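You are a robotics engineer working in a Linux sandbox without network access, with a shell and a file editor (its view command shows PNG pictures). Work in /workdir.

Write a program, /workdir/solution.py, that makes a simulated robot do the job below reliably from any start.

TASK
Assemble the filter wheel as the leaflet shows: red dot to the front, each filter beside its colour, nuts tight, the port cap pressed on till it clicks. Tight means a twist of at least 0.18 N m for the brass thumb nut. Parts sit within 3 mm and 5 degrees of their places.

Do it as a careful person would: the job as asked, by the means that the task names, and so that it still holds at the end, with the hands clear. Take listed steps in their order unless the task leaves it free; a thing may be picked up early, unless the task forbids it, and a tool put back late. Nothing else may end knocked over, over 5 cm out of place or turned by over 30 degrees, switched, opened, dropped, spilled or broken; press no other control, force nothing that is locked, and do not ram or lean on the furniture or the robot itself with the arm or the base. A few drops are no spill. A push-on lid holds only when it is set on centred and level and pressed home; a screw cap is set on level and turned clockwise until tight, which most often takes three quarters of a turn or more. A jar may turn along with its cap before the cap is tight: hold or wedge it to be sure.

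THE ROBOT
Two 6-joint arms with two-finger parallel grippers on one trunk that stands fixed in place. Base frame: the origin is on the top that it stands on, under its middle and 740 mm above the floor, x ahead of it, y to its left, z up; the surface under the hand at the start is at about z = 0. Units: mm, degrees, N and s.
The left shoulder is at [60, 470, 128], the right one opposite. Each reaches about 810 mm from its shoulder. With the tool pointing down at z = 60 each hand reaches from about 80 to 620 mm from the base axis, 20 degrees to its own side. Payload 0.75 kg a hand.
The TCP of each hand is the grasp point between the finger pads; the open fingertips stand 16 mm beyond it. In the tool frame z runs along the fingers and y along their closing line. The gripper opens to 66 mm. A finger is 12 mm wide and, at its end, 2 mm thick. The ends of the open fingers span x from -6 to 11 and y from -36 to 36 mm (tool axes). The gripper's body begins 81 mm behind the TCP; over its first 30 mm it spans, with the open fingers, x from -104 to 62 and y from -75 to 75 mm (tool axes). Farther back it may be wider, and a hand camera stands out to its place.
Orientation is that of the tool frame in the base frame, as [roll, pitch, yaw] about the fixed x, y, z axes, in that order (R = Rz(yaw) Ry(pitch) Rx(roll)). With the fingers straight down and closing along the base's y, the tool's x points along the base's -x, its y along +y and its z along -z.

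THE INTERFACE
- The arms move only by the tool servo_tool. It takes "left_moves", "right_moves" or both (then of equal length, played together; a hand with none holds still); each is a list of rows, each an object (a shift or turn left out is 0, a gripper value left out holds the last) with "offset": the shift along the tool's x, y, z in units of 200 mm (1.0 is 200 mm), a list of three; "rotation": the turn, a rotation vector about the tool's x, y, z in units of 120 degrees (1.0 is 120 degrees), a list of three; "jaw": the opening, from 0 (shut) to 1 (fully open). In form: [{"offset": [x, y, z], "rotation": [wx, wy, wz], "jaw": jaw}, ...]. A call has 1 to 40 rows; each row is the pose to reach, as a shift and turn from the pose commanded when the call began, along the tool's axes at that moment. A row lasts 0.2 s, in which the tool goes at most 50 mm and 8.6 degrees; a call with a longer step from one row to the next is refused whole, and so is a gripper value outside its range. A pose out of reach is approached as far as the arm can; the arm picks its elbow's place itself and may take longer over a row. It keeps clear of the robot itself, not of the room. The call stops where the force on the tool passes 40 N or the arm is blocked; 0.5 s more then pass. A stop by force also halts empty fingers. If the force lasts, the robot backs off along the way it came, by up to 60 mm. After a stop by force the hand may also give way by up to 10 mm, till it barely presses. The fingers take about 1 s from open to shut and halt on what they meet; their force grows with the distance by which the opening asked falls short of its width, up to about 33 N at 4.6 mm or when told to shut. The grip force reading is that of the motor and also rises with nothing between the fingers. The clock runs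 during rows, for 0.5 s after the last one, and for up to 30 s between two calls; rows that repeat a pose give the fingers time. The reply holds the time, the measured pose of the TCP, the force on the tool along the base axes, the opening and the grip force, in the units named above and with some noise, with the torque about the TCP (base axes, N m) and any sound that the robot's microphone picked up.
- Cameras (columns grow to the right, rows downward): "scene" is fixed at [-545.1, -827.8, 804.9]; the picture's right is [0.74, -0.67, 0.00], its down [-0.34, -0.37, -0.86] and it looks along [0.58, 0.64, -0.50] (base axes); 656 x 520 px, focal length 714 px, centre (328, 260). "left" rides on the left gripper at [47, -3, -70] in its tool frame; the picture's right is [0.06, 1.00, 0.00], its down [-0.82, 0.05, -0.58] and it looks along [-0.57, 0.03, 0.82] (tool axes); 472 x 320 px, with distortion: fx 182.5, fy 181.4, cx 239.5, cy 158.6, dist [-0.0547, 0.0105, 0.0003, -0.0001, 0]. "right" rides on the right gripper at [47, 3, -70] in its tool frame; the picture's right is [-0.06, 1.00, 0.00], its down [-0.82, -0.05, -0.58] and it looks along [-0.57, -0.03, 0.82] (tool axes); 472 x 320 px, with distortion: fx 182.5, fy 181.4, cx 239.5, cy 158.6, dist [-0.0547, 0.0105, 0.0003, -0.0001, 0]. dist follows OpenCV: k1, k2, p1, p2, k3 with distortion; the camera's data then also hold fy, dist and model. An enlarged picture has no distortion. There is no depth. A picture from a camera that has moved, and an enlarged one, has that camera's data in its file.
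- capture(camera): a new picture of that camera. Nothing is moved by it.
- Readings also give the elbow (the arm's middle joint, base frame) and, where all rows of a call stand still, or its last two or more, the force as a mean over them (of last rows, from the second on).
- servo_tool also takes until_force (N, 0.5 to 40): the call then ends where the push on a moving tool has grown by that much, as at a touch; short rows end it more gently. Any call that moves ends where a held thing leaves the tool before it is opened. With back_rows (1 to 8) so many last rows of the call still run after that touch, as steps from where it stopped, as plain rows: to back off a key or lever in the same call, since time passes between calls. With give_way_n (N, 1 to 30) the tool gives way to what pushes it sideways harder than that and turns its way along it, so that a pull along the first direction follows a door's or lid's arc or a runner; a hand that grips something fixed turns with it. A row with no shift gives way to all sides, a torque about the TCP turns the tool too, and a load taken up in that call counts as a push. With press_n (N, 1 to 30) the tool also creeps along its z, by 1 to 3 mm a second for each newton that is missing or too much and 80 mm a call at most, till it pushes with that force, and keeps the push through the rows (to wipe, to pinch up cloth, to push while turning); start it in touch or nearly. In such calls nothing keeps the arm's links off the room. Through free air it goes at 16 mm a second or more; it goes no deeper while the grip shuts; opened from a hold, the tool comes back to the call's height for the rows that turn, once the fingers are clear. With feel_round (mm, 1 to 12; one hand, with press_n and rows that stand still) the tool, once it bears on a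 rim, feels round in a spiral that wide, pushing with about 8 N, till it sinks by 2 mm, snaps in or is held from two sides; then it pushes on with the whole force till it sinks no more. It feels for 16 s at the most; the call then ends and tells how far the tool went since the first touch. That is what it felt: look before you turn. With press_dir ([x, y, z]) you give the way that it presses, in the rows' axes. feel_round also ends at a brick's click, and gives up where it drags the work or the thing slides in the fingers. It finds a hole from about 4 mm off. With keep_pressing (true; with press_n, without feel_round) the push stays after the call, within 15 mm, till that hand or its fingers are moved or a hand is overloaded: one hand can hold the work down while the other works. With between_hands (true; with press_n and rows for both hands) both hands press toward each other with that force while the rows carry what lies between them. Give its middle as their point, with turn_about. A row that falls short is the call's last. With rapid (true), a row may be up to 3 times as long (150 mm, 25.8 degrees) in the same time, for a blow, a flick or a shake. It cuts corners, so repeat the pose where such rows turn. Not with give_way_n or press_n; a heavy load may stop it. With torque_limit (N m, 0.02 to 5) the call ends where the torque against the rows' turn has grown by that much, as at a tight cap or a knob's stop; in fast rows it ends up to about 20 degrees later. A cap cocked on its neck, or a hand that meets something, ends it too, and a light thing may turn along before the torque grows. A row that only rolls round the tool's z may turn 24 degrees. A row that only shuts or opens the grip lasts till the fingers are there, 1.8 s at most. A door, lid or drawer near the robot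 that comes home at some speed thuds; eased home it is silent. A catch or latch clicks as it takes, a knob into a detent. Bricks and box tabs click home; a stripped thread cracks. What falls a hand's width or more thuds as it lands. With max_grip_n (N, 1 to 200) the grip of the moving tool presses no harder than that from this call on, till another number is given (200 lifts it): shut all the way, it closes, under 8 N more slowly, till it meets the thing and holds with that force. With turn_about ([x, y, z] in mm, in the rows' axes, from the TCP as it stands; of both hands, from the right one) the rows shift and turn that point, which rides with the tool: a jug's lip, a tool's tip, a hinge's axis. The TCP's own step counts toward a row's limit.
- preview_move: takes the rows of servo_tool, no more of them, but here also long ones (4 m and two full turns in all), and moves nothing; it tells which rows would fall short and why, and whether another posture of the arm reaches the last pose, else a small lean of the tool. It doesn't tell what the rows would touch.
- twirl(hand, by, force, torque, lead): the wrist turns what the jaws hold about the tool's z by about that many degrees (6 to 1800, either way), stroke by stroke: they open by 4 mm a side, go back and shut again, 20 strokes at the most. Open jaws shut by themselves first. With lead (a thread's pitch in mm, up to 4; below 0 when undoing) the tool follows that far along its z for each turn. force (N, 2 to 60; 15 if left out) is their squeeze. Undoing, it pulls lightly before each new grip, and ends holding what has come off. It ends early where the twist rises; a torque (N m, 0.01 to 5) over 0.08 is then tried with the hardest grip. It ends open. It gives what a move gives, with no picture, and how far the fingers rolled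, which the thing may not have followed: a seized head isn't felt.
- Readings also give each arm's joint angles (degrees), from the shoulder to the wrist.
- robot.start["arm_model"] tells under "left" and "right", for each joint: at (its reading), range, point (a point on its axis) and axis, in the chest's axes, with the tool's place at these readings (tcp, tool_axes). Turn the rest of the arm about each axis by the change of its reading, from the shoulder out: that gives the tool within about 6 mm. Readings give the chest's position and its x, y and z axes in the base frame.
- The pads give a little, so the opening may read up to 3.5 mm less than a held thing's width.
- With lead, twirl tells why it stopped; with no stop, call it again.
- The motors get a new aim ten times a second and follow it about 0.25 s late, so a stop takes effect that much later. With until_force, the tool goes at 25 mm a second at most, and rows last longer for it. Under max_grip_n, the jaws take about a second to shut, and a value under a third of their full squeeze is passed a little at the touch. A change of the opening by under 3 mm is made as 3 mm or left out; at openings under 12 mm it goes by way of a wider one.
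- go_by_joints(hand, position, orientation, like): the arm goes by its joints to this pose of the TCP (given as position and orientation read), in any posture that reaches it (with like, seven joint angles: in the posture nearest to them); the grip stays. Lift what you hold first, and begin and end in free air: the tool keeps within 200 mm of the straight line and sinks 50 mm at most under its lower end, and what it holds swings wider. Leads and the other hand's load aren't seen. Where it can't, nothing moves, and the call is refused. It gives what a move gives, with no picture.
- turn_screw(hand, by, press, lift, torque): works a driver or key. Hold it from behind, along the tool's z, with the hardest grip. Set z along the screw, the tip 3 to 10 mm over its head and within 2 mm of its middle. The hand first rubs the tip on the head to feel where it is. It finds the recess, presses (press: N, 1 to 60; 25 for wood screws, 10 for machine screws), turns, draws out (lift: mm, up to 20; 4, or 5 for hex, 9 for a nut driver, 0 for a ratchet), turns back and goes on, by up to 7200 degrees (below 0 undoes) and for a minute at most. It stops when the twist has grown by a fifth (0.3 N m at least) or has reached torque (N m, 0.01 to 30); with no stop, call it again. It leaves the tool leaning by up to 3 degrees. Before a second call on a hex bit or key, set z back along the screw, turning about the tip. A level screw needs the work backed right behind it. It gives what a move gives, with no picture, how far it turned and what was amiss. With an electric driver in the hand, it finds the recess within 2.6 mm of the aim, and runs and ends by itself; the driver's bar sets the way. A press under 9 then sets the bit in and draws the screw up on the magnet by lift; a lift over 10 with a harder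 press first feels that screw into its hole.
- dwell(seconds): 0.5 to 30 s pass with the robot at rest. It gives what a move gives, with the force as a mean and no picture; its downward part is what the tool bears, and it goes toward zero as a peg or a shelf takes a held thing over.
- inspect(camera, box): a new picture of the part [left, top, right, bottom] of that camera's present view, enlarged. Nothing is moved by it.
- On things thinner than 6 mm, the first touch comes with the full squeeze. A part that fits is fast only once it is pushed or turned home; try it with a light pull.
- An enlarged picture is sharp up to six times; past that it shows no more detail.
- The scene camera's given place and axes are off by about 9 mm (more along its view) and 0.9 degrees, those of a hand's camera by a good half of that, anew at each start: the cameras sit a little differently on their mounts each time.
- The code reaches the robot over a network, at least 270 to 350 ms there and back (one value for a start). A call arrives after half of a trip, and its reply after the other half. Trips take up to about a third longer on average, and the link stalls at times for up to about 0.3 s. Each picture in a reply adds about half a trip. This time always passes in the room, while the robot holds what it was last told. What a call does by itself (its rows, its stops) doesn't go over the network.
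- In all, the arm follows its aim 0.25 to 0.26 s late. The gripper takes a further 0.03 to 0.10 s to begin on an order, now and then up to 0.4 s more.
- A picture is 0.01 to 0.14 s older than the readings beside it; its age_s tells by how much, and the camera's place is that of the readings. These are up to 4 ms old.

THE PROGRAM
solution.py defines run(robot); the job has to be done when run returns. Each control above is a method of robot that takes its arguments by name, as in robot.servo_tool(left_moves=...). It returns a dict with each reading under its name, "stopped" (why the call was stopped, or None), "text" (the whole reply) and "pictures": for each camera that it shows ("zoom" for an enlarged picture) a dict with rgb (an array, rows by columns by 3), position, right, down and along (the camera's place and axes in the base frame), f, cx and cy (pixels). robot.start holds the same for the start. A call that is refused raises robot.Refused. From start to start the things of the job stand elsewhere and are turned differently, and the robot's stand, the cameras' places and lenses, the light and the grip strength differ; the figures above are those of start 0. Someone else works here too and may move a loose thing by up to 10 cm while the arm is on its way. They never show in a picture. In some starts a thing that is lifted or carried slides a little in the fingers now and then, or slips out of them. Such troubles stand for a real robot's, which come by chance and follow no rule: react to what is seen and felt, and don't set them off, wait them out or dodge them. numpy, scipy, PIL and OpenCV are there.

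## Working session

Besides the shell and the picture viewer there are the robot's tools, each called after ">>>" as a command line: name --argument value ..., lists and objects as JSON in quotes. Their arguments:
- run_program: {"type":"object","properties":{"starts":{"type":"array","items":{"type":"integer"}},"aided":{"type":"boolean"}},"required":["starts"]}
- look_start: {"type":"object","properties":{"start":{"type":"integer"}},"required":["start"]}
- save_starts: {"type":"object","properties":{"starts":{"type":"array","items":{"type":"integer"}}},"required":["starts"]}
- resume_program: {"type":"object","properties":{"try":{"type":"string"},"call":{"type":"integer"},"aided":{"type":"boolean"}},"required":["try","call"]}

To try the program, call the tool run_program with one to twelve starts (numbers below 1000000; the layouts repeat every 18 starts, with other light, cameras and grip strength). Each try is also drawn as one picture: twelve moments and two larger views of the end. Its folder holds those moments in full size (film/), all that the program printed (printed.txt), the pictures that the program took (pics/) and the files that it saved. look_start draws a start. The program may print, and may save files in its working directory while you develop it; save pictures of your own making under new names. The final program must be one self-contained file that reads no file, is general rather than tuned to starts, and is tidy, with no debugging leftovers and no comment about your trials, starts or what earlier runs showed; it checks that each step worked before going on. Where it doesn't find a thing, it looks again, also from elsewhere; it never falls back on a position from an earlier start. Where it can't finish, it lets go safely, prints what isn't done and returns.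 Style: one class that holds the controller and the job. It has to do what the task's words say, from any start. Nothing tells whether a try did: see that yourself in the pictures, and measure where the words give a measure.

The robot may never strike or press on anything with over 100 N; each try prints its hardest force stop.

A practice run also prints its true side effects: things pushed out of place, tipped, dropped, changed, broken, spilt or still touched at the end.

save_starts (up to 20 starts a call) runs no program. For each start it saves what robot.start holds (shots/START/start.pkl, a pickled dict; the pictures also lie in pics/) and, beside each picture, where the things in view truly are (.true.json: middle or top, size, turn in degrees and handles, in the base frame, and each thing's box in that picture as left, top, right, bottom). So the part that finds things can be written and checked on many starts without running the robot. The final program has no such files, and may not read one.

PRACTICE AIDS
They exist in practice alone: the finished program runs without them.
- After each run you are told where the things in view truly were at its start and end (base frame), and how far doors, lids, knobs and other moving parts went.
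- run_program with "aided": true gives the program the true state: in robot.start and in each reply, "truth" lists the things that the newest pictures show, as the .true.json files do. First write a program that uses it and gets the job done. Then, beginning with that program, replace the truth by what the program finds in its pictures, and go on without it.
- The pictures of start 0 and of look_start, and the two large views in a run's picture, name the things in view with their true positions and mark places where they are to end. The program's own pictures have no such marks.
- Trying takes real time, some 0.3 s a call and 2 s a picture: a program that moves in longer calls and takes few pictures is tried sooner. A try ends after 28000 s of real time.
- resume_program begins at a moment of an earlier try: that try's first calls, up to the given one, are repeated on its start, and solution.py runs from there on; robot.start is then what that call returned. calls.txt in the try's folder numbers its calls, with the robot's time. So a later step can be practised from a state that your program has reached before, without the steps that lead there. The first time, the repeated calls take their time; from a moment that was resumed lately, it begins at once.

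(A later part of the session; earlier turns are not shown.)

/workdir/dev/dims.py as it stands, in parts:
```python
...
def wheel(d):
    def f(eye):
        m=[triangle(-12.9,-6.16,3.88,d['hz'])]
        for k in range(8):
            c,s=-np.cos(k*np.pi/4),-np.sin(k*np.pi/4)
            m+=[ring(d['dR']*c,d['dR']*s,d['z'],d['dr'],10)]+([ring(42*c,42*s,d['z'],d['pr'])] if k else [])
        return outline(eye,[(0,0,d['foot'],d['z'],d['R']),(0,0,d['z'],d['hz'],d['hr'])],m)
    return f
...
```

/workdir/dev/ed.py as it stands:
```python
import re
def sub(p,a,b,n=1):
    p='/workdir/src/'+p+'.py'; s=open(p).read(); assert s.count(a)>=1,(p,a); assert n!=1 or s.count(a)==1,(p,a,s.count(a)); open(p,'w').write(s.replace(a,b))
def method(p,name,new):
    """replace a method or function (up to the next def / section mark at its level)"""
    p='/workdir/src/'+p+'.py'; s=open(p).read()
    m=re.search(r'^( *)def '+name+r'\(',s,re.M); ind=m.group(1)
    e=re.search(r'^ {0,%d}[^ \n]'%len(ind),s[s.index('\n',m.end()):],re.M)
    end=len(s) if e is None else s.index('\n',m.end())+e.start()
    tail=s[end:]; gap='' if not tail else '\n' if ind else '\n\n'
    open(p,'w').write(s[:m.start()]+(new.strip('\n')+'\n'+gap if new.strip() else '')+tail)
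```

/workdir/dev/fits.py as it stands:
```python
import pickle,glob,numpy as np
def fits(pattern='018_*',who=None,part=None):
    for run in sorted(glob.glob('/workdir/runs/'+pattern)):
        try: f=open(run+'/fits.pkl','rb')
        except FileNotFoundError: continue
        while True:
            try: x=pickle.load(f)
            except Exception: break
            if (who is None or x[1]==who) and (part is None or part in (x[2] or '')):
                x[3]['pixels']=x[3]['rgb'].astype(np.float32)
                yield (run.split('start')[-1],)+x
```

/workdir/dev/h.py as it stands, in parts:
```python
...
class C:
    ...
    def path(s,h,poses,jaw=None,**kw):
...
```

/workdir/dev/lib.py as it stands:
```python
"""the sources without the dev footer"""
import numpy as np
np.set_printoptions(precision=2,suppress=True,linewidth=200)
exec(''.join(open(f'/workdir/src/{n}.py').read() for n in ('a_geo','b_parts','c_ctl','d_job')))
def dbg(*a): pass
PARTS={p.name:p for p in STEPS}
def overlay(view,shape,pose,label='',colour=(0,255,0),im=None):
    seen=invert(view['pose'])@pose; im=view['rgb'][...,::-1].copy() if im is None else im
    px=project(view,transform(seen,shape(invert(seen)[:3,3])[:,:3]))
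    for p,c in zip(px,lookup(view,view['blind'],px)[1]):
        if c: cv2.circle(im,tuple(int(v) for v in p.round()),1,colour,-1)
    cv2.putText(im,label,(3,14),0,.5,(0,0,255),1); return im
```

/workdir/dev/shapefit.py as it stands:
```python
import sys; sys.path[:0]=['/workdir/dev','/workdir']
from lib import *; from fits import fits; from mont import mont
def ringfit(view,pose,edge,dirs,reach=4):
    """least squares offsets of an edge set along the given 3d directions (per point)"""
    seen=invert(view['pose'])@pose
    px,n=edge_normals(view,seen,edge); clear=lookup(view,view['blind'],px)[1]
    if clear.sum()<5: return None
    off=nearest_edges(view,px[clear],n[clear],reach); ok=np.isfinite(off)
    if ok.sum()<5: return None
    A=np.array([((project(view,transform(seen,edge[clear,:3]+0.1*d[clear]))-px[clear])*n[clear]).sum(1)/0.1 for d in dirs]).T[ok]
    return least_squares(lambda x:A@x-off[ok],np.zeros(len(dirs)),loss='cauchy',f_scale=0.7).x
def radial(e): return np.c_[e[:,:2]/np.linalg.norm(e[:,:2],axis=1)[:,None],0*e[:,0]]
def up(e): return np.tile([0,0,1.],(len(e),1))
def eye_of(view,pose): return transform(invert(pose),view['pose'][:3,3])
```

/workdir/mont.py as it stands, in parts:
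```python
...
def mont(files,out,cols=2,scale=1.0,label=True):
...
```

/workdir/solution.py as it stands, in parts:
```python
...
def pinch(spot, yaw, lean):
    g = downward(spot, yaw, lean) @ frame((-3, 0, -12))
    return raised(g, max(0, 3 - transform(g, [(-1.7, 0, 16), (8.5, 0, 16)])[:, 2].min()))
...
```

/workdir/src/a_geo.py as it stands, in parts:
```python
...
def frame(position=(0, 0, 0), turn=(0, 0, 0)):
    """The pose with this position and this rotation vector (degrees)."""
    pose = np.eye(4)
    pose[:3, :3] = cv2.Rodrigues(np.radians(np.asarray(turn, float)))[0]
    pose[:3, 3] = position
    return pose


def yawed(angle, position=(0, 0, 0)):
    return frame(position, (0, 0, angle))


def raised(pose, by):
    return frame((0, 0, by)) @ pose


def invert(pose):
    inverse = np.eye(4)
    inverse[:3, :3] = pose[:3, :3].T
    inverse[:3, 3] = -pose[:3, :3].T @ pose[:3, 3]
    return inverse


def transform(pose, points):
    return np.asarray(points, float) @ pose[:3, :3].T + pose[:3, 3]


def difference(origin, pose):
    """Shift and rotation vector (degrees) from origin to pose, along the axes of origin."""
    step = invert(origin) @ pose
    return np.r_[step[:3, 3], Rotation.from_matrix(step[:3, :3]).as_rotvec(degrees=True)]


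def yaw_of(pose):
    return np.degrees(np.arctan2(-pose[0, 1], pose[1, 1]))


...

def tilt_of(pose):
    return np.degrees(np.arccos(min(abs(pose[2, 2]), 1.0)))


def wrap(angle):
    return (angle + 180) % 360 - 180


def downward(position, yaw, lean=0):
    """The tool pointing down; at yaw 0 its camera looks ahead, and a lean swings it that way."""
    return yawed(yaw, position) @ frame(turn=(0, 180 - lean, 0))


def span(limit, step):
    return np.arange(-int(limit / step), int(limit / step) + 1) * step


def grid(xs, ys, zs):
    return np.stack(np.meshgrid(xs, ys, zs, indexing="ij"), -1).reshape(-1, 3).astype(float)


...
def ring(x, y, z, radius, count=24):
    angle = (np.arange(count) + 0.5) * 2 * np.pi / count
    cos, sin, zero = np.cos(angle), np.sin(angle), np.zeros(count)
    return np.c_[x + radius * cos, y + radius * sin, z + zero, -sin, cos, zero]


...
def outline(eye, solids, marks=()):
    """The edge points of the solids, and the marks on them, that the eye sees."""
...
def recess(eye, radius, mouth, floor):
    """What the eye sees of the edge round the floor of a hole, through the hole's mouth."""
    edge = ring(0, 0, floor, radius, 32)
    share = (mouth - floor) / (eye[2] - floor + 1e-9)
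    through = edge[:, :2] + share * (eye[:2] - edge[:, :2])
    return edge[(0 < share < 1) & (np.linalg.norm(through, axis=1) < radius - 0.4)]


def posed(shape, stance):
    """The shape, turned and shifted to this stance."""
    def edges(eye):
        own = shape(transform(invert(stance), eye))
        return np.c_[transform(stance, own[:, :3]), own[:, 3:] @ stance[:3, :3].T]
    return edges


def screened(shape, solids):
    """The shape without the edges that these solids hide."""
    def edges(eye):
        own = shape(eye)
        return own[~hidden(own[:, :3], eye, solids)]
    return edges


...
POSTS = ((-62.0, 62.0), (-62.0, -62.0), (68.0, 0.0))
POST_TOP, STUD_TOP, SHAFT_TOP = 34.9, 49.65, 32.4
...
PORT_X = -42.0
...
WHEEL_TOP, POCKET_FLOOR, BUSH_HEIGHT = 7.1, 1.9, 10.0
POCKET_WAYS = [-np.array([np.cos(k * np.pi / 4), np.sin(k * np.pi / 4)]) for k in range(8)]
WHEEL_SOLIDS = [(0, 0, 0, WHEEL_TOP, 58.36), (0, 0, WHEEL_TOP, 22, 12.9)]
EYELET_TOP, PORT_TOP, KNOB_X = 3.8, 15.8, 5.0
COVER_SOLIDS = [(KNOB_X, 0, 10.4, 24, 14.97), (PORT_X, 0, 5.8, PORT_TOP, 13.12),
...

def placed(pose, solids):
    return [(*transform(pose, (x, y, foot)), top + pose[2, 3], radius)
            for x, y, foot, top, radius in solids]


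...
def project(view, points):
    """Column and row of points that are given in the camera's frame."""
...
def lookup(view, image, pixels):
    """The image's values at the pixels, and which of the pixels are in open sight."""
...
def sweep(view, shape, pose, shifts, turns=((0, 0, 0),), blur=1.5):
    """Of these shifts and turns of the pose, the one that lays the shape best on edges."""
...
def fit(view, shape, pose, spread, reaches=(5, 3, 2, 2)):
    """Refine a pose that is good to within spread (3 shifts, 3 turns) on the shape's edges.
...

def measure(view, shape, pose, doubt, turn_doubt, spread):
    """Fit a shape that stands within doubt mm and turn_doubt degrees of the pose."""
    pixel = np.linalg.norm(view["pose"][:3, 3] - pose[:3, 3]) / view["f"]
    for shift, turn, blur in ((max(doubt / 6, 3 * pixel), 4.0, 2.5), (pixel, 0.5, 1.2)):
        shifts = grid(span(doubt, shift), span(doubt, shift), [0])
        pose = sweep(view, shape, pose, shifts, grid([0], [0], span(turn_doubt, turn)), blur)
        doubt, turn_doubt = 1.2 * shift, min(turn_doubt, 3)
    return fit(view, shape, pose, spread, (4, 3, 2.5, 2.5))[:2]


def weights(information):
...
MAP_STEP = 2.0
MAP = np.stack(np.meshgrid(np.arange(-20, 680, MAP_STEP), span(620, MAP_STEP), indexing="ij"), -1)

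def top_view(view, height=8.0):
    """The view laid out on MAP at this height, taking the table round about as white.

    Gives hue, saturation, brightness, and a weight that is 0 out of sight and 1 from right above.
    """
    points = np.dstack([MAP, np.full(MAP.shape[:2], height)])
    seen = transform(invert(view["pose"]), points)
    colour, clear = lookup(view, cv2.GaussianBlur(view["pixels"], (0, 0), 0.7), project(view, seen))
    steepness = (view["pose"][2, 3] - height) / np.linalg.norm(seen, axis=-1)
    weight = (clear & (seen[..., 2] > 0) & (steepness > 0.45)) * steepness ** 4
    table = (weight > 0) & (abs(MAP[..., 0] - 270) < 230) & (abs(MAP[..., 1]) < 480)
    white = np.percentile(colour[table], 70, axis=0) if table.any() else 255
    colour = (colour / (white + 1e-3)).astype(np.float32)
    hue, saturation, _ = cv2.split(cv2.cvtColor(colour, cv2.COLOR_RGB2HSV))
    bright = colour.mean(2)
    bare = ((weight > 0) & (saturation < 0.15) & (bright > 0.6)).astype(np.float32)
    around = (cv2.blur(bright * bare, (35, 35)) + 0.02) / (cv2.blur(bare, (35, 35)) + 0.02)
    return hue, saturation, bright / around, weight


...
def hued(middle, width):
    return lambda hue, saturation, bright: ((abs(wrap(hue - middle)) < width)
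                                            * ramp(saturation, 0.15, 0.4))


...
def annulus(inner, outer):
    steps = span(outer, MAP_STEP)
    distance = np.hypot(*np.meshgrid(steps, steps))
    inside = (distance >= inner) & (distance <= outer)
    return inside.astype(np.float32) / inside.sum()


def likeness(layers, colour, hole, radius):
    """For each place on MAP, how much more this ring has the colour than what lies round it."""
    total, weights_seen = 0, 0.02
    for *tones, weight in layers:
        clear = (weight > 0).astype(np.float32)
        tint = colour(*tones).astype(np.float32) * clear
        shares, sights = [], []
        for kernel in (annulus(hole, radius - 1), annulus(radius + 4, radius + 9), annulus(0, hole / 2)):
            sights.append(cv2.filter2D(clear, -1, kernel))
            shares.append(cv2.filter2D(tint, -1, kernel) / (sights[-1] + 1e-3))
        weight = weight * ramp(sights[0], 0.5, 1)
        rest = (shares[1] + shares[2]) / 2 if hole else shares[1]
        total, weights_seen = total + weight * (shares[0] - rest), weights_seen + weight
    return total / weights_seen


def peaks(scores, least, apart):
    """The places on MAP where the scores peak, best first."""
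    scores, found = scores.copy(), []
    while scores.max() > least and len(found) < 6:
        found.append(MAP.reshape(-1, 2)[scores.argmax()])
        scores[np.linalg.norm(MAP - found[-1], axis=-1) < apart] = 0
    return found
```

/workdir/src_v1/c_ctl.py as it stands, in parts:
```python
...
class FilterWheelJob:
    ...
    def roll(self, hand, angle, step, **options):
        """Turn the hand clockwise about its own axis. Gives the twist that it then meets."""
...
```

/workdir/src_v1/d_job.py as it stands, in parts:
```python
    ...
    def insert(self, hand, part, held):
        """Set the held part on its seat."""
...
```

```bash
cd /workdir && python3 - <<'E'
import sys; sys.path.insert(0,'dev')
from ed import sub, method
method('a_geo','bush_edges','''
def bush_edges(eye):
    upper, lower = ring(0, 0, 8.95, 6.15, 32), ring(0, 0, 0.74, 6.15, 32)
    facing = upper[:, :2] @ eye[:2] / np.hypot(*eye[:2])
    steep = eye[2] > np.hypot(*eye[:2])
    return np.vstack([outline(eye, [(0, 0, 0.3, 9.5, 11)]),
                      upper[steep & (facing > 2)], lower[steep & (facing < -3)]])
''')
method('a_geo','cell_edges','''
def cell_edges(eye):
    rims = [ring(0, 0, z, 10.12, 32) for z in (0.3, 15)]
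    return np.vstack([outline(eye, [(0, 0, 0.5, 15, 12.7)], rims),
                      recess(eye, 10.12, 15, 12), recess(eye, 10.12, 0, 3)])
''')
method('a_geo','nut_edges','''
def nut_edges(eye):
    return outline(eye, [(0, 0, 3.4, 14, 12.75), (0, 0, 0, 3.4, 7.8)],
                   [ring(0, 0, z, 3.34, 24) for z in (0, 14)])
''')
method('a_geo','cap_edges','''
def cap_edges(eye):
    return np.vstack([outline(eye, [(0, 0, 0.8, 11.6, 16.78)], [ring(0, 0, 0.8, 13.6, 40)]),
                      recess(eye, 13.3, 0.8, 8)])
''')
E
python3 - <<'E'
import sys; sys.path[:0]=['/workdir/dev','/workdir']
from shapefit import *
H={'gre':(15,12.7,cell_edges),'nut':(14,12.8,nut_edges),'cap':(12,16.8,cap_edges),'bus':(10,11,bush_edges)}
ims=[]
for run,n,w,name,view,guess,out,loc in list(fits('019*','tip'))+list(fits('020*132','tip')):
    h,r,sh=H[name[:3]]
    res=[]
    for lab,st,turn in (('up',np.eye(4),0),('flip',frame((0,0,h),(0,180,0)),0),('side',frame((-h/2,0,r),(0,90,0)),180)):
        shape=posed(sh,st)
        p,m=measure(view,shape,guess,26,turn,(3,3,1,.5,.5,3 if turn else .1))
        res.append(((m-.55)*len(shape(eye_of(view,p))),m,lab,p,shape,st))
    b=max(res,key=lambda x:x[0])
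    print(run,name,[(x[2],round(x[1],2),round(x[0])) for x in res],b[3][:3,3])
    if b[2]=='flip' and name[:3] in('nut','cap'):
        P=b[3]@b[5]
        es={'nut':[ring(0,0,0,7.8),ring(0,0,0,3.34)],'cap':[ring(0,0,.8,13.6,40),recess(eye_of(view,P),13.3,.8,8)]}[name[:3]]
        print('   ',[ringfit(view,P,e,[radial(e) if len(e) in(24,40) else up(e)],6) for e in es])
    ims.append(overlay(view,b[4],b[3],f'{name} {b[2]} {b[1]:.2f}')[:,60:420])
mont(ims[4:20],'/tmp/m.png',4,.85)
for r in (12.5,12.6,12.75,12.88):
  sh=lambda eye: outline(eye, [(0, 0, 3.4, 14, r), (0, 0, 0, 3.4, 7.8)],[ring(0, 0, z, 3.34, 24) for z in (0, 14)])
  o=[]
  for run,n,w,name,view,guess,out,loc in fits('018_start1[01]*','sight_held','nut'):
    p,m,_=fit(view,sh,loc['held'],(2,2,2,3,3,.1),(8,5,3,2.5)); o.append(np.r_[difference(loc['held'],p),m])
  print(r,np.mean(o,0),np.std(o,0))
E
```

```text
130 nut0 [('up', np.float64(0.24), -28), ('flip', np.float64(0.34), -26), ('side', np.float64(0.29), -31)] [394.22 269.08  -0.12]
    [array([-0.12]), array([-0.24])]
130 nut0 [('up', np.float64(0.3), -22), ('flip', np.float64(0.3), -32), ('side', np.float64(0.39), -19)] [395.25 269.61  -0.26]
130 nut1 [('up', np.float64(0.62), 5), ('flip', np.float64(0.74), 22), ('side', np.float64(0.22), -20)] [373.86 288.28  -0.43]
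    [array([-0.02]), array([0.5])]
130 nut1 [('up', np.float64(0.65), 9), ('flip', np.float64(0.76), 25), ('side', np.float64(0.34), -25)] [374.11 288.58  -0.39]
    [array([0.01]), array([0.42])]
130 bush0 [('up', np.float64(0.25), -23), ('flip', np.float64(0.35), -11), ('side', np.float64(0.79), 14)] [ 299.38 -203.64    0.93]
130 bush0 [('up', np.float64(0.25), -23), ('flip', np.float64(0.29), -15), ('side', np.float64(0.72), 10)] [ 299.31 -203.8     1.05]
130 bush1 [('up', np.float64(0.99), 34), ('flip', np.float64(1.0), 26), ('side', np.float64(0.42), -11)] [ 306.3  -215.68    1.17]
130 bush1 [('up', np.float64(0.97), 33), ('flip', np.float64(0.95), 22), ('side', np.float64(0.4), -9)] [ 307.67 -215.39    0.19]
135 bush0 [('up', np.float64(0.32), -18), ('flip', np.float64(0.39), -9), ('side', np.float64(0.86), 18)] [ 343.52 -419.69    0.03]
135 bush0 [('up', np.float64(0.28), -21), ('flip', np.float64(0.3), -14), ('side', np.float64(0.84), 17)] [ 343.67 -420.02    0.45]
135 bush1 [('up', np.float64(0.96), 24), ('flip', np.float64(0.98), 25), ('side', np.float64(0.35), -16)] [ 347.9  -419.5     0.12]
135 bush1 [('up', np.float64(0.94), 30), ('flip', np.float64(0.93), 21), ('side', np.float64(0.4), -9)] [ 348.42 -422.13   -0.51]
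132 green0 [('up', np.float64(0.26), -33), ('flip', np.float64(0.28), -31), ('side', np.float64(0.8), 28)] [153.71 -37.14  -0.16]
132 green0 [('up', np.float64(0.22), -38), ('flip', np.float64(0.21), -39), ('side', np.float64(0.87), 33)] [153.81 -37.55   0.45]
132 green1 [('up', np.float64(0.95), 45), ('flip', np.float64(0.96), 46), ('side', np.float64(0.34), -24)] [153.3  -40.84   0.34]
132 green1 [('up', np.float64(0.97), 49), ('flip', np.float64(0.98), 50), ('side', np.float64(0.34), -24)] [153.47 -41.18   0.62]
132 cap0 [('up', np.float64(1.0), 32), ('flip', np.float64(0.96), 53), ('side', np.float64(0.29), -32)] [144.99  84.63   0.69]
    [array([0.04]), array([-0.7])]
132 cap0 [('up', np.float64(1.0), 36), ('flip', np.float64(0.97), 57), ('side', np.float64(0.39), -20)] [144.82  84.88   0.56]
    [array([0.06]), array([-0.15])]
132 cap1 [('up', np.float64(0.99), 36), ('flip', np.float64(0.98), 59), ('side', np.float64(0.4), -21)] [159.31  62.22   0.14]
    [array([0.03]), array([0.22])]
132 cap1 [('up', np.float64(0.99), 35), ('flip', np.float64(0.98), 59), ('side', np.float64(0.31), -32)] [159.24  62.47   0.34]
    [array([0.05]), array([0.03])]
12.5 [-0.28  0.36  0.99  0.27  0.2  -0.    0.8 ] [0.48 0.69 0.46 0.38 0.5  0.   0.04]
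12.6 [-0.16  0.25  0.57  0.31  0.26 -0.    0.81] [0.43 0.55 0.46 0.36 0.56 0.   0.04]
12.75 [ 0.02 -0.   -0.05 -0.03  0.33  0.    0.8 ] [0.3  0.37 0.5  0.35 0.35 0.   0.06]
12.88 [ 0.2  -0.16 -0.6  -0.03  0.29 -0.    0.79] [0.28 0.3  0.53 0.35 0.4  0.   0.06]
```

View /tmp/m.png

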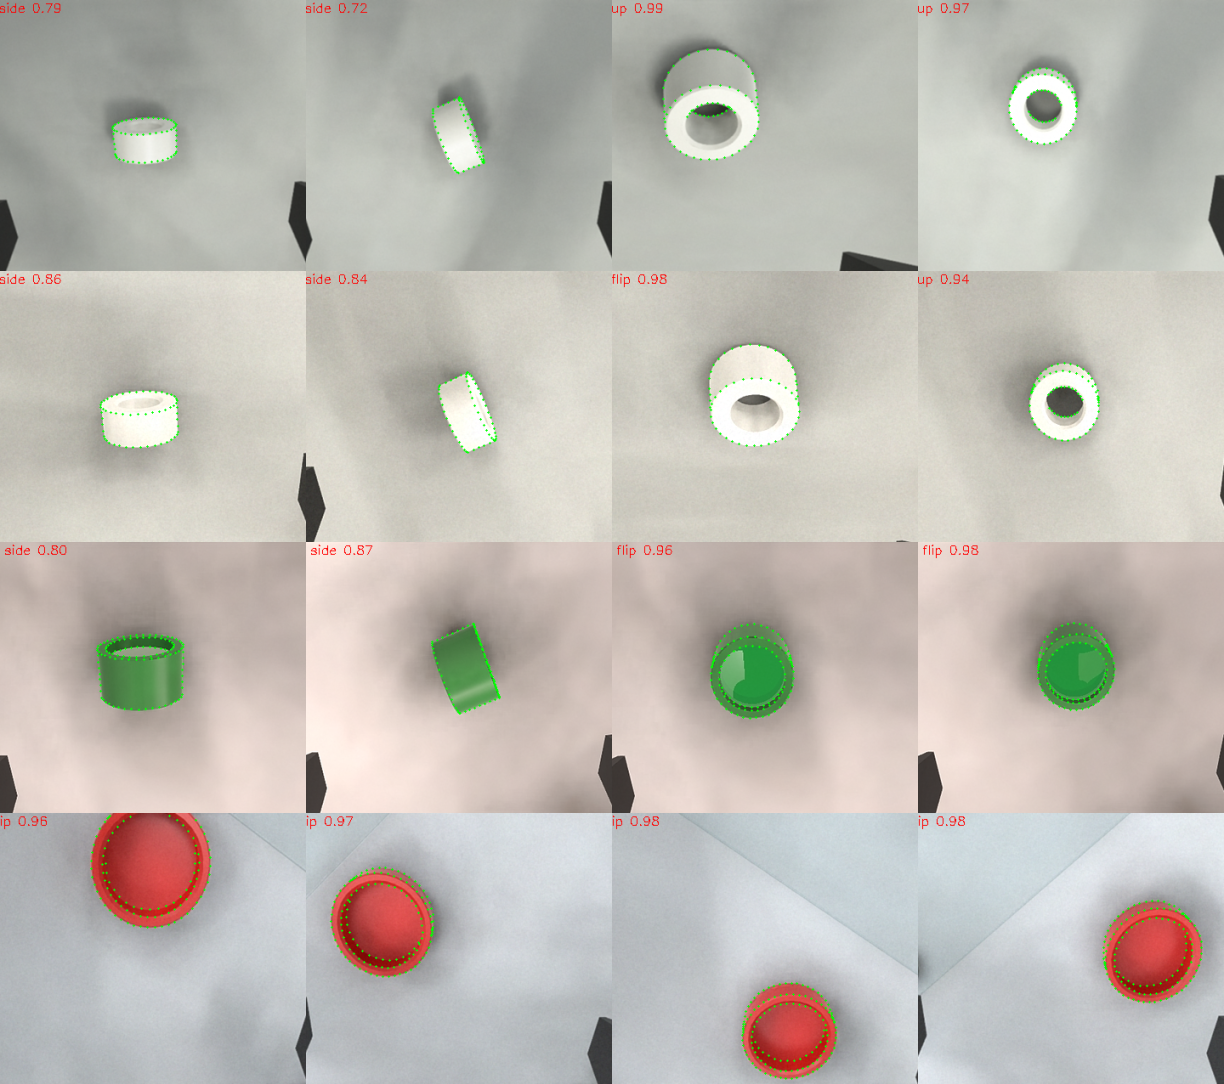

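```bash
cd /workdir && sed -i 's/\[ring(0, 0, z, 3.34, 24) for z in (0, 14)\])/[ring(0, 0, 0, 3.8, 24), ring(0, 0, 14, 3.34, 24)])/' src/a_geo.py && python3 - <<'E'
import sys,time; sys.path[:0]=['/workdir/dev','/workdir']
from shapefit import *
ims=[]
V=[(x[4],frame((394,268,0))) for x in fits('019*130','tip','nut0')]+[(x[4],x[5]) for x in fits('020*132','examine','nut') if x[1]==263]
for view,guess in V:
  for doubt in (10,):
    h,r=14,12.8
    shape=posed(nut_edges,frame((-8.7,0,r),(0,90,0)))
    t=time.time(); p,m=measure(view,shape,guess,doubt,180,(3,3,1,.5,.5,3))
    ims.append(overlay(view,shape,p,f'{m:.2f}')[:,60:420])
    p2,m2,_=fit(view,shape,p,(3,3,1,.5,8,3),(8,5,3,2.5))
    print(m,p[:3,3],yaw_of(p),m2,difference(p,p2),time.time()-t)
    ims.append(overlay(view,shape,p2,f'{m2:.2f}')[:,60:420])
mont(ims,'/tmp/m.png',3,1.3)
E
```

```text
0.68 [394.05 270.76  -1.17] 149.13204558392326 0.69 [-0.14  0.   -0.54  0.   -0.04  0.03] 0.37030982971191406
0.6730769230769231 [393.88 270.65  -0.87] 149.22044243539753 0.6730769230769231 [-0.06  0.15 -0.6  -0.    0.03 -0.02] 0.38561224937438965
0.3445378151260504 [407.26 -22.89   0.2 ] 106.926265349396 0.35 [ 0.99 -0.05  0.03  0.   -2.86  0.13] 0.42302680015563965
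```

View /tmp/m.png

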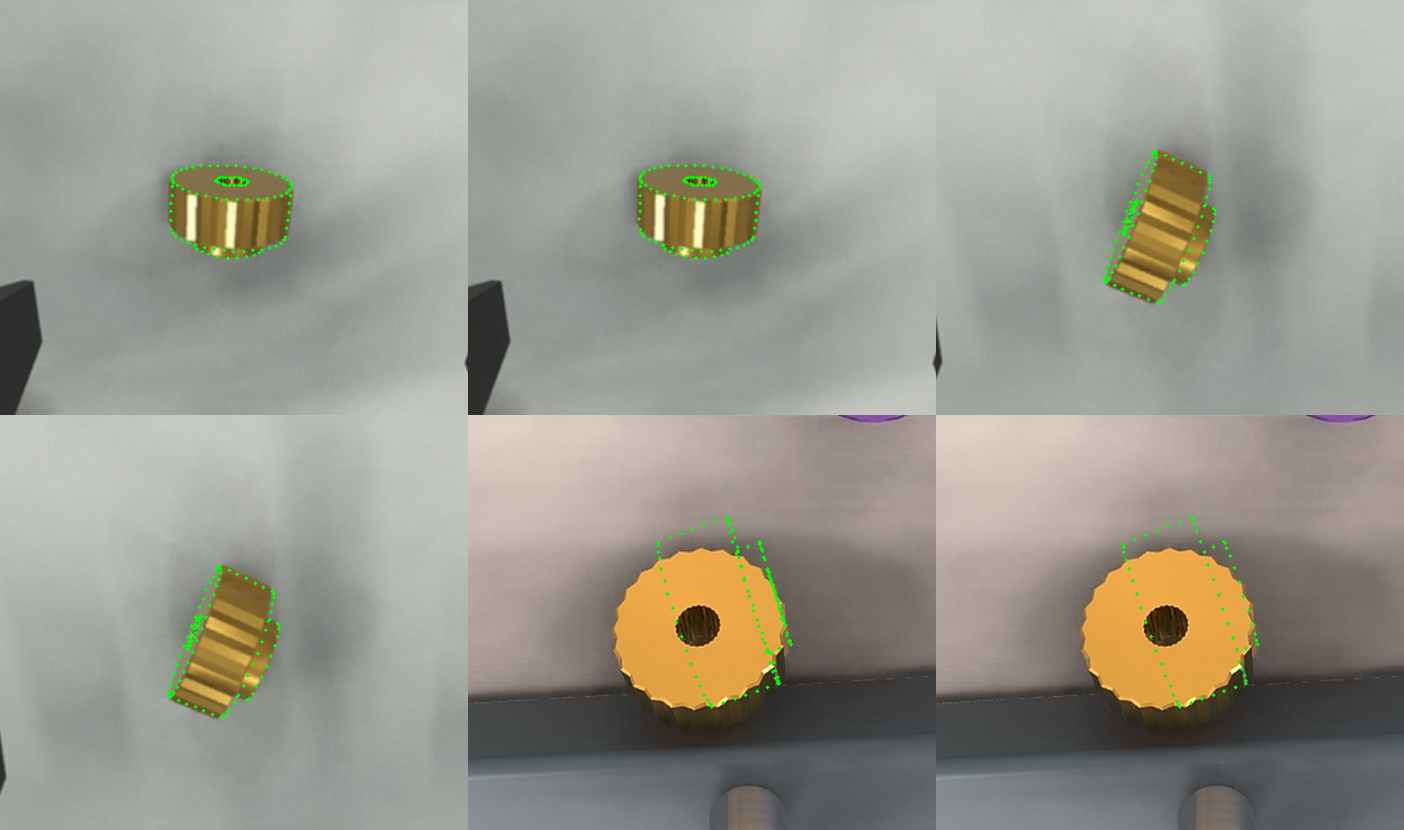

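```bash
cd /workdir && python3 - <<'E'
import sys; sys.path.insert(0,'dev')
from ed import sub, method
sub('a_geo','''def tilt_of(pose):
    return np.degrees(np.arccos(min(abs(pose[2, 2]), 1.0)))
''','''def tilt_of(pose):
    return np.degrees(np.arccos(np.clip(pose[2, 2], -1, 1)))


def levelled(pose):
    return yawed(yaw_of(pose), pose[:3, 3])
''')
sub('a_geo','''def placed(pose, solids):''','''def pinch(spot, yaw, lean=0, aside=2.5):
    """The tool with the spot between its fingertips, aside mm off its axis toward the camera."""
    return downward(spot, yaw, lean) @ frame((-aside, 0, -12))


def placed(pose, solids):''')
sub('a_geo','''def placed(pose, solids):''','''def box(pose, reach, height):
    return transform(pose, grid((-reach, reach), (-reach, reach), (0, height)))


def placed(pose, solids):''')
sub('a_geo','EYELET_TOP, PORT_TOP, KNOB_X = 3.8, 15.8, 5.0','EYELET_TOP, PORT_TOP, KNOB_X = 3.8, 15.8, 5.0')
method('a_geo','measure','''
def measure(view, shape, pose, doubt, turn_doubt, spread):
    """Fit a shape that stands within doubt mm and turn_doubt degrees of the pose."""
    pixel = max(np.linalg.norm(view["pose"][:3, 3] - pose[:3, 3]) / view["f"], 0.2)
    for shift, turn, blur in ((max(doubt / 6, 3 * pixel), 4.0, 2.5), (pixel, 0.5, 1.2)):
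        shifts = grid(span(doubt, shift), span(doubt, shift), [0])
        pose = sweep(view, shape, pose, shifts, grid([0], [0], span(turn_doubt, turn)), blur)
        doubt, turn_doubt = min(1.2 * shift, doubt), min(turn_doubt, 3)
    return fit(view, shape, pose, spread, (7, 4, 3, 3, 3))[:2]
''')
method('a_geo','top_view','''
def top_view(view, height):
    """The view laid out on MAP at this height, taking the table round about as white.

    Gives hue, saturation, brightness, and a weight that is 0 out of sight and 1 from right above.
    """
    points = np.dstack([MAP, np.broadcast_to(height, MAP.shape[:2])])
    seen = transform(invert(view["pose"]), points)
    colour, clear = lookup(view, cv2.GaussianBlur(view["pixels"], (0, 0), 0.7), project(view, seen))
    steepness = (view["pose"][2, 3] - height) / np.linalg.norm(seen, axis=-1)
    weight = (clear & (seen[..., 2] > 0) & (steepness > 0.45)) * steepness ** 4
    table = (weight > 0) & (abs(MAP[..., 0] - 270) < 230) & (abs(MAP[..., 1]) < 480)
    white = np.percentile(colour[table], 70, axis=0) if table.any() else 255
    colour = (colour / (white + 1e-3)).astype(np.float32)
    hue, saturation, _ = cv2.split(cv2.cvtColor(colour, cv2.COLOR_RGB2HSV))
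    bright = colour.mean(2)
    bare = ((weight > 0) & (saturation < 0.15) & (bright > 0.6)).astype(np.float32)
    around = (cv2.blur(bright * bare, (35, 35)) + 0.02) / (cv2.blur(bare, (35, 35)) + 0.02)
    return hue, saturation, bright / around, weight
''')
sub('a_geo','''        for kernel in (annulus(hole, radius - 1), annulus(radius + 4, radius + 9), annulus(0, hole / 2)):
''','''        for kernel in kernels:
''')
sub('a_geo','''    total, weights_seen = 0, 0.02
''','''    kernels = annulus(hole, radius - 1), annulus(radius + 4, radius + 9), annulus(0, hole / 2)
    total, weights_seen = 0, 0.02
''')
sub('a_geo','''        scores[np.linalg.norm(MAP - found[-1], axis=-1) < apart] = 0
''','''        scores[distances(found[-1]) < apart] = 0
''')
sub('a_geo','''def top_view(''','''def distances(spot):
    return np.linalg.norm(MAP - spot[:2], axis=-1)


def at(image, spots):
    """The values of an image laid out on MAP at these places."""
    index = ((np.asarray(spots)[..., :2] - MAP[0, 0]) / MAP_STEP).round().astype(int)
    index = index.clip(0, np.array(MAP.shape[:2]) - 1)
    return image[index[..., 0], index[..., 1]]


def top_view(''')
E
cat > src/b_parts.py <<'E'


# ---------------------------------------------------------------- the parts
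# A part is found as a ring (hole, radius) of its colour. It reaches extent mm from its origin,
# and is pinched at grip, where it is width wide. It belongs at seat on its carrier, which it first
# meets entry mm higher; rest mm above its seat it stops, till it is screwed or pressed home.

Part = namedtuple("Part", "name edges colour hole radius extent width height grip "
                          "carrier seat entry rest", defaults=[0.0])

CELL_COLOURS = {"red": hued(0, 10), "orange": hued(22, 10), "yellow": hued(51, 8),
                "green": hued(130, 22), "teal": hued(183, 14), "blue": hued(227, 15),
                "purple": hued(267, 20), "grey": greyish}
BUSH = Part("bush", bush_edges, whitish, 6.5, 11.5, 11, 22, BUSH_HEIGHT, (0, 0, 6.7),
            "base", (0, 0, 0), SHAFT_TOP)
WHEEL = Part("wheel", wheel_edges, blackish, 0, 58, 59, 25.8, 22, (0, 0, 15.5),
             "base", (0, 0, BUSH_HEIGHT), SHAFT_TOP - BUSH_HEIGHT)
CELLS = [Part(f"{name} cell", cell_edges, colour, 0, 11 if name == "grey" else 12.7, 13, 25.4, 15,
              (0, 0, 12.2), "wheel", (*42 * way, POCKET_FLOOR), WHEEL_TOP - POCKET_FLOOR)
         for (name, colour), way in zip(CELL_COLOURS.items(), POCKET_WAYS)]
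COVER = Part("cover", cover_edges, blackish, 0, 15, 108, 30, 24, (KNOB_X, 0, 17),
             "base", (0, 0, POST_TOP), STUD_TOP - POST_TOP)
BRASS, NUT_SEAT = hued(39, 9), POST_TOP + EYELET_TOP
NUTS = [Part(f"{name} nut", nut_edges, BRASS, 0, 12.8, 13, 25.8, 14, (0, 0, 8),
             "base", (*post, NUT_SEAT), STUD_TOP - NUT_SEAT, 6.0)
        for name, post in zip(("left", "right", "back"), POSTS)]
CAP = Part("port cap", cap_edges, CELL_COLOURS["red"], 0, 16.8, 17, 33.6, 12, (0, 0, 7.5),
           "cover", (PORT_X, 0, 7.8), PORT_TOP - 7.8, 4.0)
STEPS = [BUSH, WHEEL, *CELLS, COVER, *NUTS, CAP]
KEYED = (WHEEL, COVER)             # these have to be turned the right way
REVERSIBLE = (BUSH, *CELLS)        # these are alike either way up


def hull(part, margin=0.0):
    """Points on the upper and lower rims of a round part."""
    return np.vstack([ring(0, 0, z, part.extent + margin)[:, :3]
                      for z in (-margin, part.height + margin)])


def lowest(part, pose):
    return transform(pose, hull(part))[:, 2].min()


def stances(part):
    """The ways in which the part may lie about the place where its colour is seen."""
    if part in KEYED:
        return [frame((-x, 0, 0)) for x in ((KNOB_X, PORT_X) if part is COVER else (0,))]
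    tilts = (0, 90, 25, 50) if part in REVERSIBLE else (0, 180, 90, 25, 50, 130, 155)
    poses = [frame(turn=(0, tilt, 0)) @ frame((0, 0, -part.height / 2)) for tilt in tilts]
    return [raised(pose, -lowest(part, pose)) for pose in poses]


def recognise(view, part, anchor, screens):
    """The pose of the part near the anchor that best explains the view, or None."""
    best_merit, best_match, best = 0, 0, None
    for stance in stances(part):
        tipped = 1 < tilt_of(stance) < 179
        if tipped and best_match > 0.75:
            break
        shape = screened(posed(part.edges, stance), placed(invert(anchor), screens))
        spread = (3, 3, 3, 2, 10, 3) if tipped else (3, 3, 1, 0.5, 0.5, 3 if part in KEYED else 0.1)
        pose, match = measure(view, shape, anchor, 10, 180 * (tipped or part in KEYED), spread)
        merit = (match - 0.6) * len(shape(transform(invert(pose), view["pose"][:3, 3])))
        if merit > best_merit:
            best_merit, best_match, best = merit, match, pose @ stance
    if part is WHEEL and best is not None:
        best = measure(view, part.edges, red_to_front(view, best), 2, 2, spread)[0]
    return best


def red_to_front(view, wheel):
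    """Of the wheel's eight like turns, the one that has its dots where they belong."""
    dots = transform(wheel, [(*21.46 * way, 0) for way in POCKET_WAYS])
    *tones, weight = [at(layer, dots) for layer in top_view(view, wheel[2, 3] + WHEEL_TOP)]
    likes = np.array([cell.colour(*tones) for cell in CELLS[:7]]) * (weight > 0)
    votes = [np.trace(np.roll(likes, -turn, axis=1)) + 0.5 * (turn == 0) for turn in range(8)]
    return wheel @ yawed(45 * np.argmax(votes))
E
cat > /tmp/t1.py <<'E'
import sys,time; sys.path[:0]=['/workdir/dev','/workdir']
import numpy as np
np.set_printoptions(precision=2,suppress=True,linewidth=200)
exec(''.join(open(f'/workdir/src/{n}.py').read() for n in ('a_geo','b_parts')))
from fits import fits
P={p.name:p for p in STEPS}
_m=measure; LOGM=[]
def measure(*a):
    o=_m(*a); LOGM.append(round(float(o[1]),2)); return o
seen=set()
for run,n,w,name,view,guess,out,loc in fits('0[12][890]_*','examine'):
    if (run,n) in seen or run=='120': continue
    seen.add((run,n)); part=P[name]
    if part in CELLS and out[1]>0.9: continue
    LOGM.clear(); t=time.time(); p=recognise(view,part,loc['anchor'],[])
    if p is None or tilt_of(p)>3 or LOGM[0]<0.8 or part in NUTS or part is CAP: print(run,n,name,round(out[1],2),LOGM,None if p is None else (p[:3,3].round(1),round(tilt_of(p))),round(time.time()-t,1))
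for run,n,w,name,view,guess,out,loc in list(fits('019*','tip'))+list(fits('020*','tip')):
    part={'gre':CELLS[3],'nut':NUTS[0],'cap':CAP,'bus':BUSH}[name[:3]]
    sc=likeness([top_view(view,part.grip[2]+1)],part.colour,part.hole,part.radius); sp=peaks(sc*(distances(guess[:3,3])<30),0.05,100)
    if not sp: print(run,name,'nocolour'); continue
    LOGM.clear(); p=recognise(view,part,frame((*sp[0],0)),[])
    print(run,name,round(sc.max(),2),LOGM,None if p is None else (p[:3,3].round(1),round(tilt_of(p))))
E
python3 /tmp/t1.py
```

```text
108 461 grey cell 0.79 [0.77] (array([116.4, -88.3,  -2.3]), 0) 0.0
108 488 cover 0.28 [0.3, 0.89] (array([165. , 232.9,  -0.3]), 0) 0.5
108 515 left nut 0.87 [0.88, 0.48] (array([400.1, 187.6,   1.6]), 0) 0.0
108 613 right nut 0.9 [0.91, 0.5] (array([347.8, 239.2,   1.7]), 0) 0.0
108 744 back nut 0.88 [0.9, 0.4] (array([314.9, 373.7,   1.9]), 0) 0.0
108 823 port cap 0.96 [0.97, 0.57] (array([379.4, 314.2,   0.4]), 0) 0.0
109 491 grey cell 0.73 [0.75, 0.31, 0.52, 0.6] (array([ 462.8, -232.4,    0.1]), 0) 1.1
109 572 left nut 0.84 [0.82, 0.4] (array([392.3, 229. ,   1. ]), 0) 0.0
109 663 right nut 0.86 [0.83, 0.41] (array([301.2, 273. ,   0.2]), 0) 0.0
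109 752 back nut 0.92 [0.94, 0.48] (array([351.6, 287.1,   1.2]), 0) 0.0
109 832 port cap 1.0 [1.0, 0.59] (array([357.1, 350. ,  -0.9]), 0) 0.0
111 501 cover 0.28 [0.3, 0.85] (array([133.3, 241.4,  -0.4]), 0) 0.5
111 528 left nut 0.98 [0.97, 0.46] (array([265.8, 292.9,   1.5]), 0) 0.0
111 619 right nut 0.85 [0.92, 0.5] (array([279.5, 177.6,   0.3]), 0) 0.0
111 757 back nut 0.28 [0.29, 0.26, 0.68, 0.32, 0.35, 0.29, 0.39] (array([ 443.3, -584.7,   12.8]), 84) 1.7
111 793 back nut 0.25 [0.33, 0.33, 0.36, 0.36, 0.33, 0.37, 0.36] None 1.8
111 803 back nut 0.23 [0.28, 0.26, 0.57, 0.34, 0.39, 0.34, 0.28] None 1.9
111 810 back nut 0.32 [0.34, 0.29, 0.38, 0.36, 0.47, 0.41, 0.34] None 2.0
111 817 back nut 0.23 [0.31, 0.21, 0.57, 0.29, 0.33, 0.32, 0.3] None 1.9
111 823 back nut 0.27 [0.33, 0.29, 0.45, 0.44, 0.49, 0.45, 0.42] None 2.0
111 855 back nut 0.27 [0.31, 0.25, 0.59, 0.39, 0.4, 0.38, 0.33] None 2.0
111 865 back nut 0.34 [0.35, 0.37, 0.47, 0.36, 0.47, 0.48, 0.34] None 2.0
111 871 back nut 0.26 [0.3, 0.26, 0.44, 0.34, 0.55, 0.42, 0.36] None 1.9
111 877 back nut 0.34 [0.29, 0.27, 0.72, 0.41, 0.31, 0.38, 0.42] (array([ 511.8, -589.7,   14. ]), 84) 1.9
111 881 back nut 0.86 [0.89, 0.43] (array([414.2, 365.5,   1.5]), 0) 0.0
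111 992 port cap 0.99 [1.0, 0.59] (array([424.7, 228.4,  -0. ]), 0) 0.0
115 335 grey cell 0.18 [0.26, 0.19, 0.23, 0.28] None 1.2
115 345 grey cell 0.14 [0.26, 0.31, 0.26, 0.27] None 1.2
115 351 grey cell 0.15 [0.18, 0.29, 0.24, 0.2] None 1.1
115 364 grey cell 0.17 [0.2, 0.24, 0.19, 0.2] None 1.0
115 400 grey cell 0.74 [0.73, 0.32, 0.57, 0.56] (array([383. ,  81.9,  -1.1]), 0) 1.2
115 429 cover 0.27 [0.38, 0.87] (array([261.3, 177.6,  -0.4]), 0) 0.5
115 456 left nut 0.88 [0.88, 0.47] (array([449.5, 123.8,   0.4]), 0) 0.0
115 552 right nut 0.91 [0.93, 0.54] (array([417.6,  28.9,  -0.2]), 0) 0.0
115 581 right nut 0.84 [0.93, 0.58] (array([174.7,  72.8,  -1.6]), 0) 0.0
115 685 back nut 0.88 [0.91, 0.5] (array([416.2, 227.1,   0.8]), 0) 0.0
115 706 back nut 0.79 [0.84, 0.57] (array([149.4,  73.7,  -1.3]), 0) 0.0
115 809 port cap 0.96 [0.99, 0.58] (array([399.7, 175.9,  -1.8]), 0) 0.0
130 96 left nut 0.81 [0.83, 0.42] (array([353.6, 298.7,   0.1]), 0) 0.0
130 214 cover 0.28 [0.3, 0.85] (array([229.6, 273.6,  -0.4]), 0) 0.5
135 96 left nut 0.86 [0.87, 0.42] (array([379.7,  44.7,   1.2]), 0) 0.0
135 166 cover 0.3 [0.3, 0.51] None 0.5
135 176 cover 0.22 [0.33, 0.49] None 0.6
132 144 port cap 1.0 [1.0, 0.59] (array([452.9, 171.8,  -2.1]), 0) 0.0
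132 201 cover 0.31 [0.4, 0.86] (array([171.7, 177.8,   0. ]), 0) 0.5
132 230 right nut 0.86 [0.89, 0.47] (array([420.9,  71.5,  -0.1]), 0) 0.0
132 263 right nut 0.51 [0.51, 0.35, 0.26, 0.53, 0.78] (array([396.1, -20.6,   5.2]), 47) 1.1
132 271 right nut 0.94 [0.97, 0.51] (array([368. , 153.4,   0.6]), 0) 0.0
132 292 right nut 0.86 [0.9, 0.45] (array([149.7, -95.4,   1.1]), 0) 0.0
148 144 port cap 0.26 [0.3, 0.32, 0.29, 0.41, 0.25, 0.31, 0.28] None 1.7
148 154 port cap 0.3 [0.35, 0.33, 0.27, 0.35, 0.32, 0.36, 0.35] None 1.7
148 161 port cap 0.96 [0.96, 0.57] (array([363.9, 366.2,  -1.7]), 0) 0.0
148 219 cover 0.31 [0.48, 0.87] (array([229.7, 273.6,  -0.3]), 0) 0.5
148 245 right nut 0.9 [0.93, 0.5] (array([422.3, 173.3,   1. ]), 0) 0.0
130 nut0 0.82 [0.39, 0.31, 0.38, 0.37, 0.42, 0.44, 0.4] None
130 nut0 0.71 [0.24, 0.29, 0.69, 0.47, 0.35, 0.31, 0.33] (array([401.3, 265.8,  10.8]), 90)
130 nut1 0.62 [0.67, 0.98] (array([374.2, 288.1,  12.4]), 180)
130 nut1 0.94 [0.7, 0.89] (array([374. , 288.2,  13.5]), 180)
130 bush0 0.26 [0.29, 0.5, 0.42, 0.35] None
130 bush0 0.34 [0.29, 0.89] (array([ 296.3, -207.4,   13. ]), 92)
130 bush1 0.85 [0.97] (array([ 306.3, -215.7,    1.2]), 0)
130 bush1 0.85 [1.0] (array([ 307.7, -215.4,    0.2]), 0)
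135 bush0 0.26 [0.32, 0.84] (array([ 348.6, -418.9,   10.3]), 89)
135 bush0 0.38 [0.24, 0.84] (array([ 339.1, -420.7,   11.2]), 92)
135 bush1 0.78 [1.0] (array([ 347.9, -419.5,    0.3]), 0)
135 bush1 0.93 [0.94] (array([ 348.4, -422.1,   -0.5]), 0)
132 green0 0.86 [0.3, 0.96] (array([155.4, -29.8,  12.3]), 90)
132 green0 0.74 [0.28, 0.89] (array([155.5, -30.3,  13.7]), 90)
132 green1 0.97 [0.96] (array([153.3, -40.9,   0.1]), 0)
132 green1 0.97 [0.97] (array([153.5, -41.2,   0.4]), 0)
132 cap0 0.98 [0.55, 0.98] (array([144.9,  84.7,  12.7]), 180)
132 cap0 0.98 [1.0, 0.99] (array([144.9,  84.9,  12.6]), 180)
132 cap1 0.97 [0.99, 1.0] (array([159.3,  62.3,  12.2]), 180)
132 cap1 0.97 [0.99, 0.99] (array([159.2,  62.5,  12.3]), 180)
148 green0 0.83 [0.29, 0.91] (array([ 322.2, -189.8,   11.2]), 90)
148 green0 0.77 [0.22, 0.8] (array([ 321.4, -190. ,   11.4]), 90)
148 green1 0.97 [0.9] (array([ 326.4, -189.3,   -0.7]), 0)
148 green1 0.91 [0.86] (array([ 326.5, -189.3,   -0.7]), 0)
148 cap0 0.45 [0.13, 0.11, 0.24, 0.11, 0.17, 0.28, 0.05] None
148 cap0 nocolour
148 cap1 0.42 [0.08, 0.09, 0.3, 0.13, 0.39, 0.25, 0.12] None
148 cap1 nocolour
```

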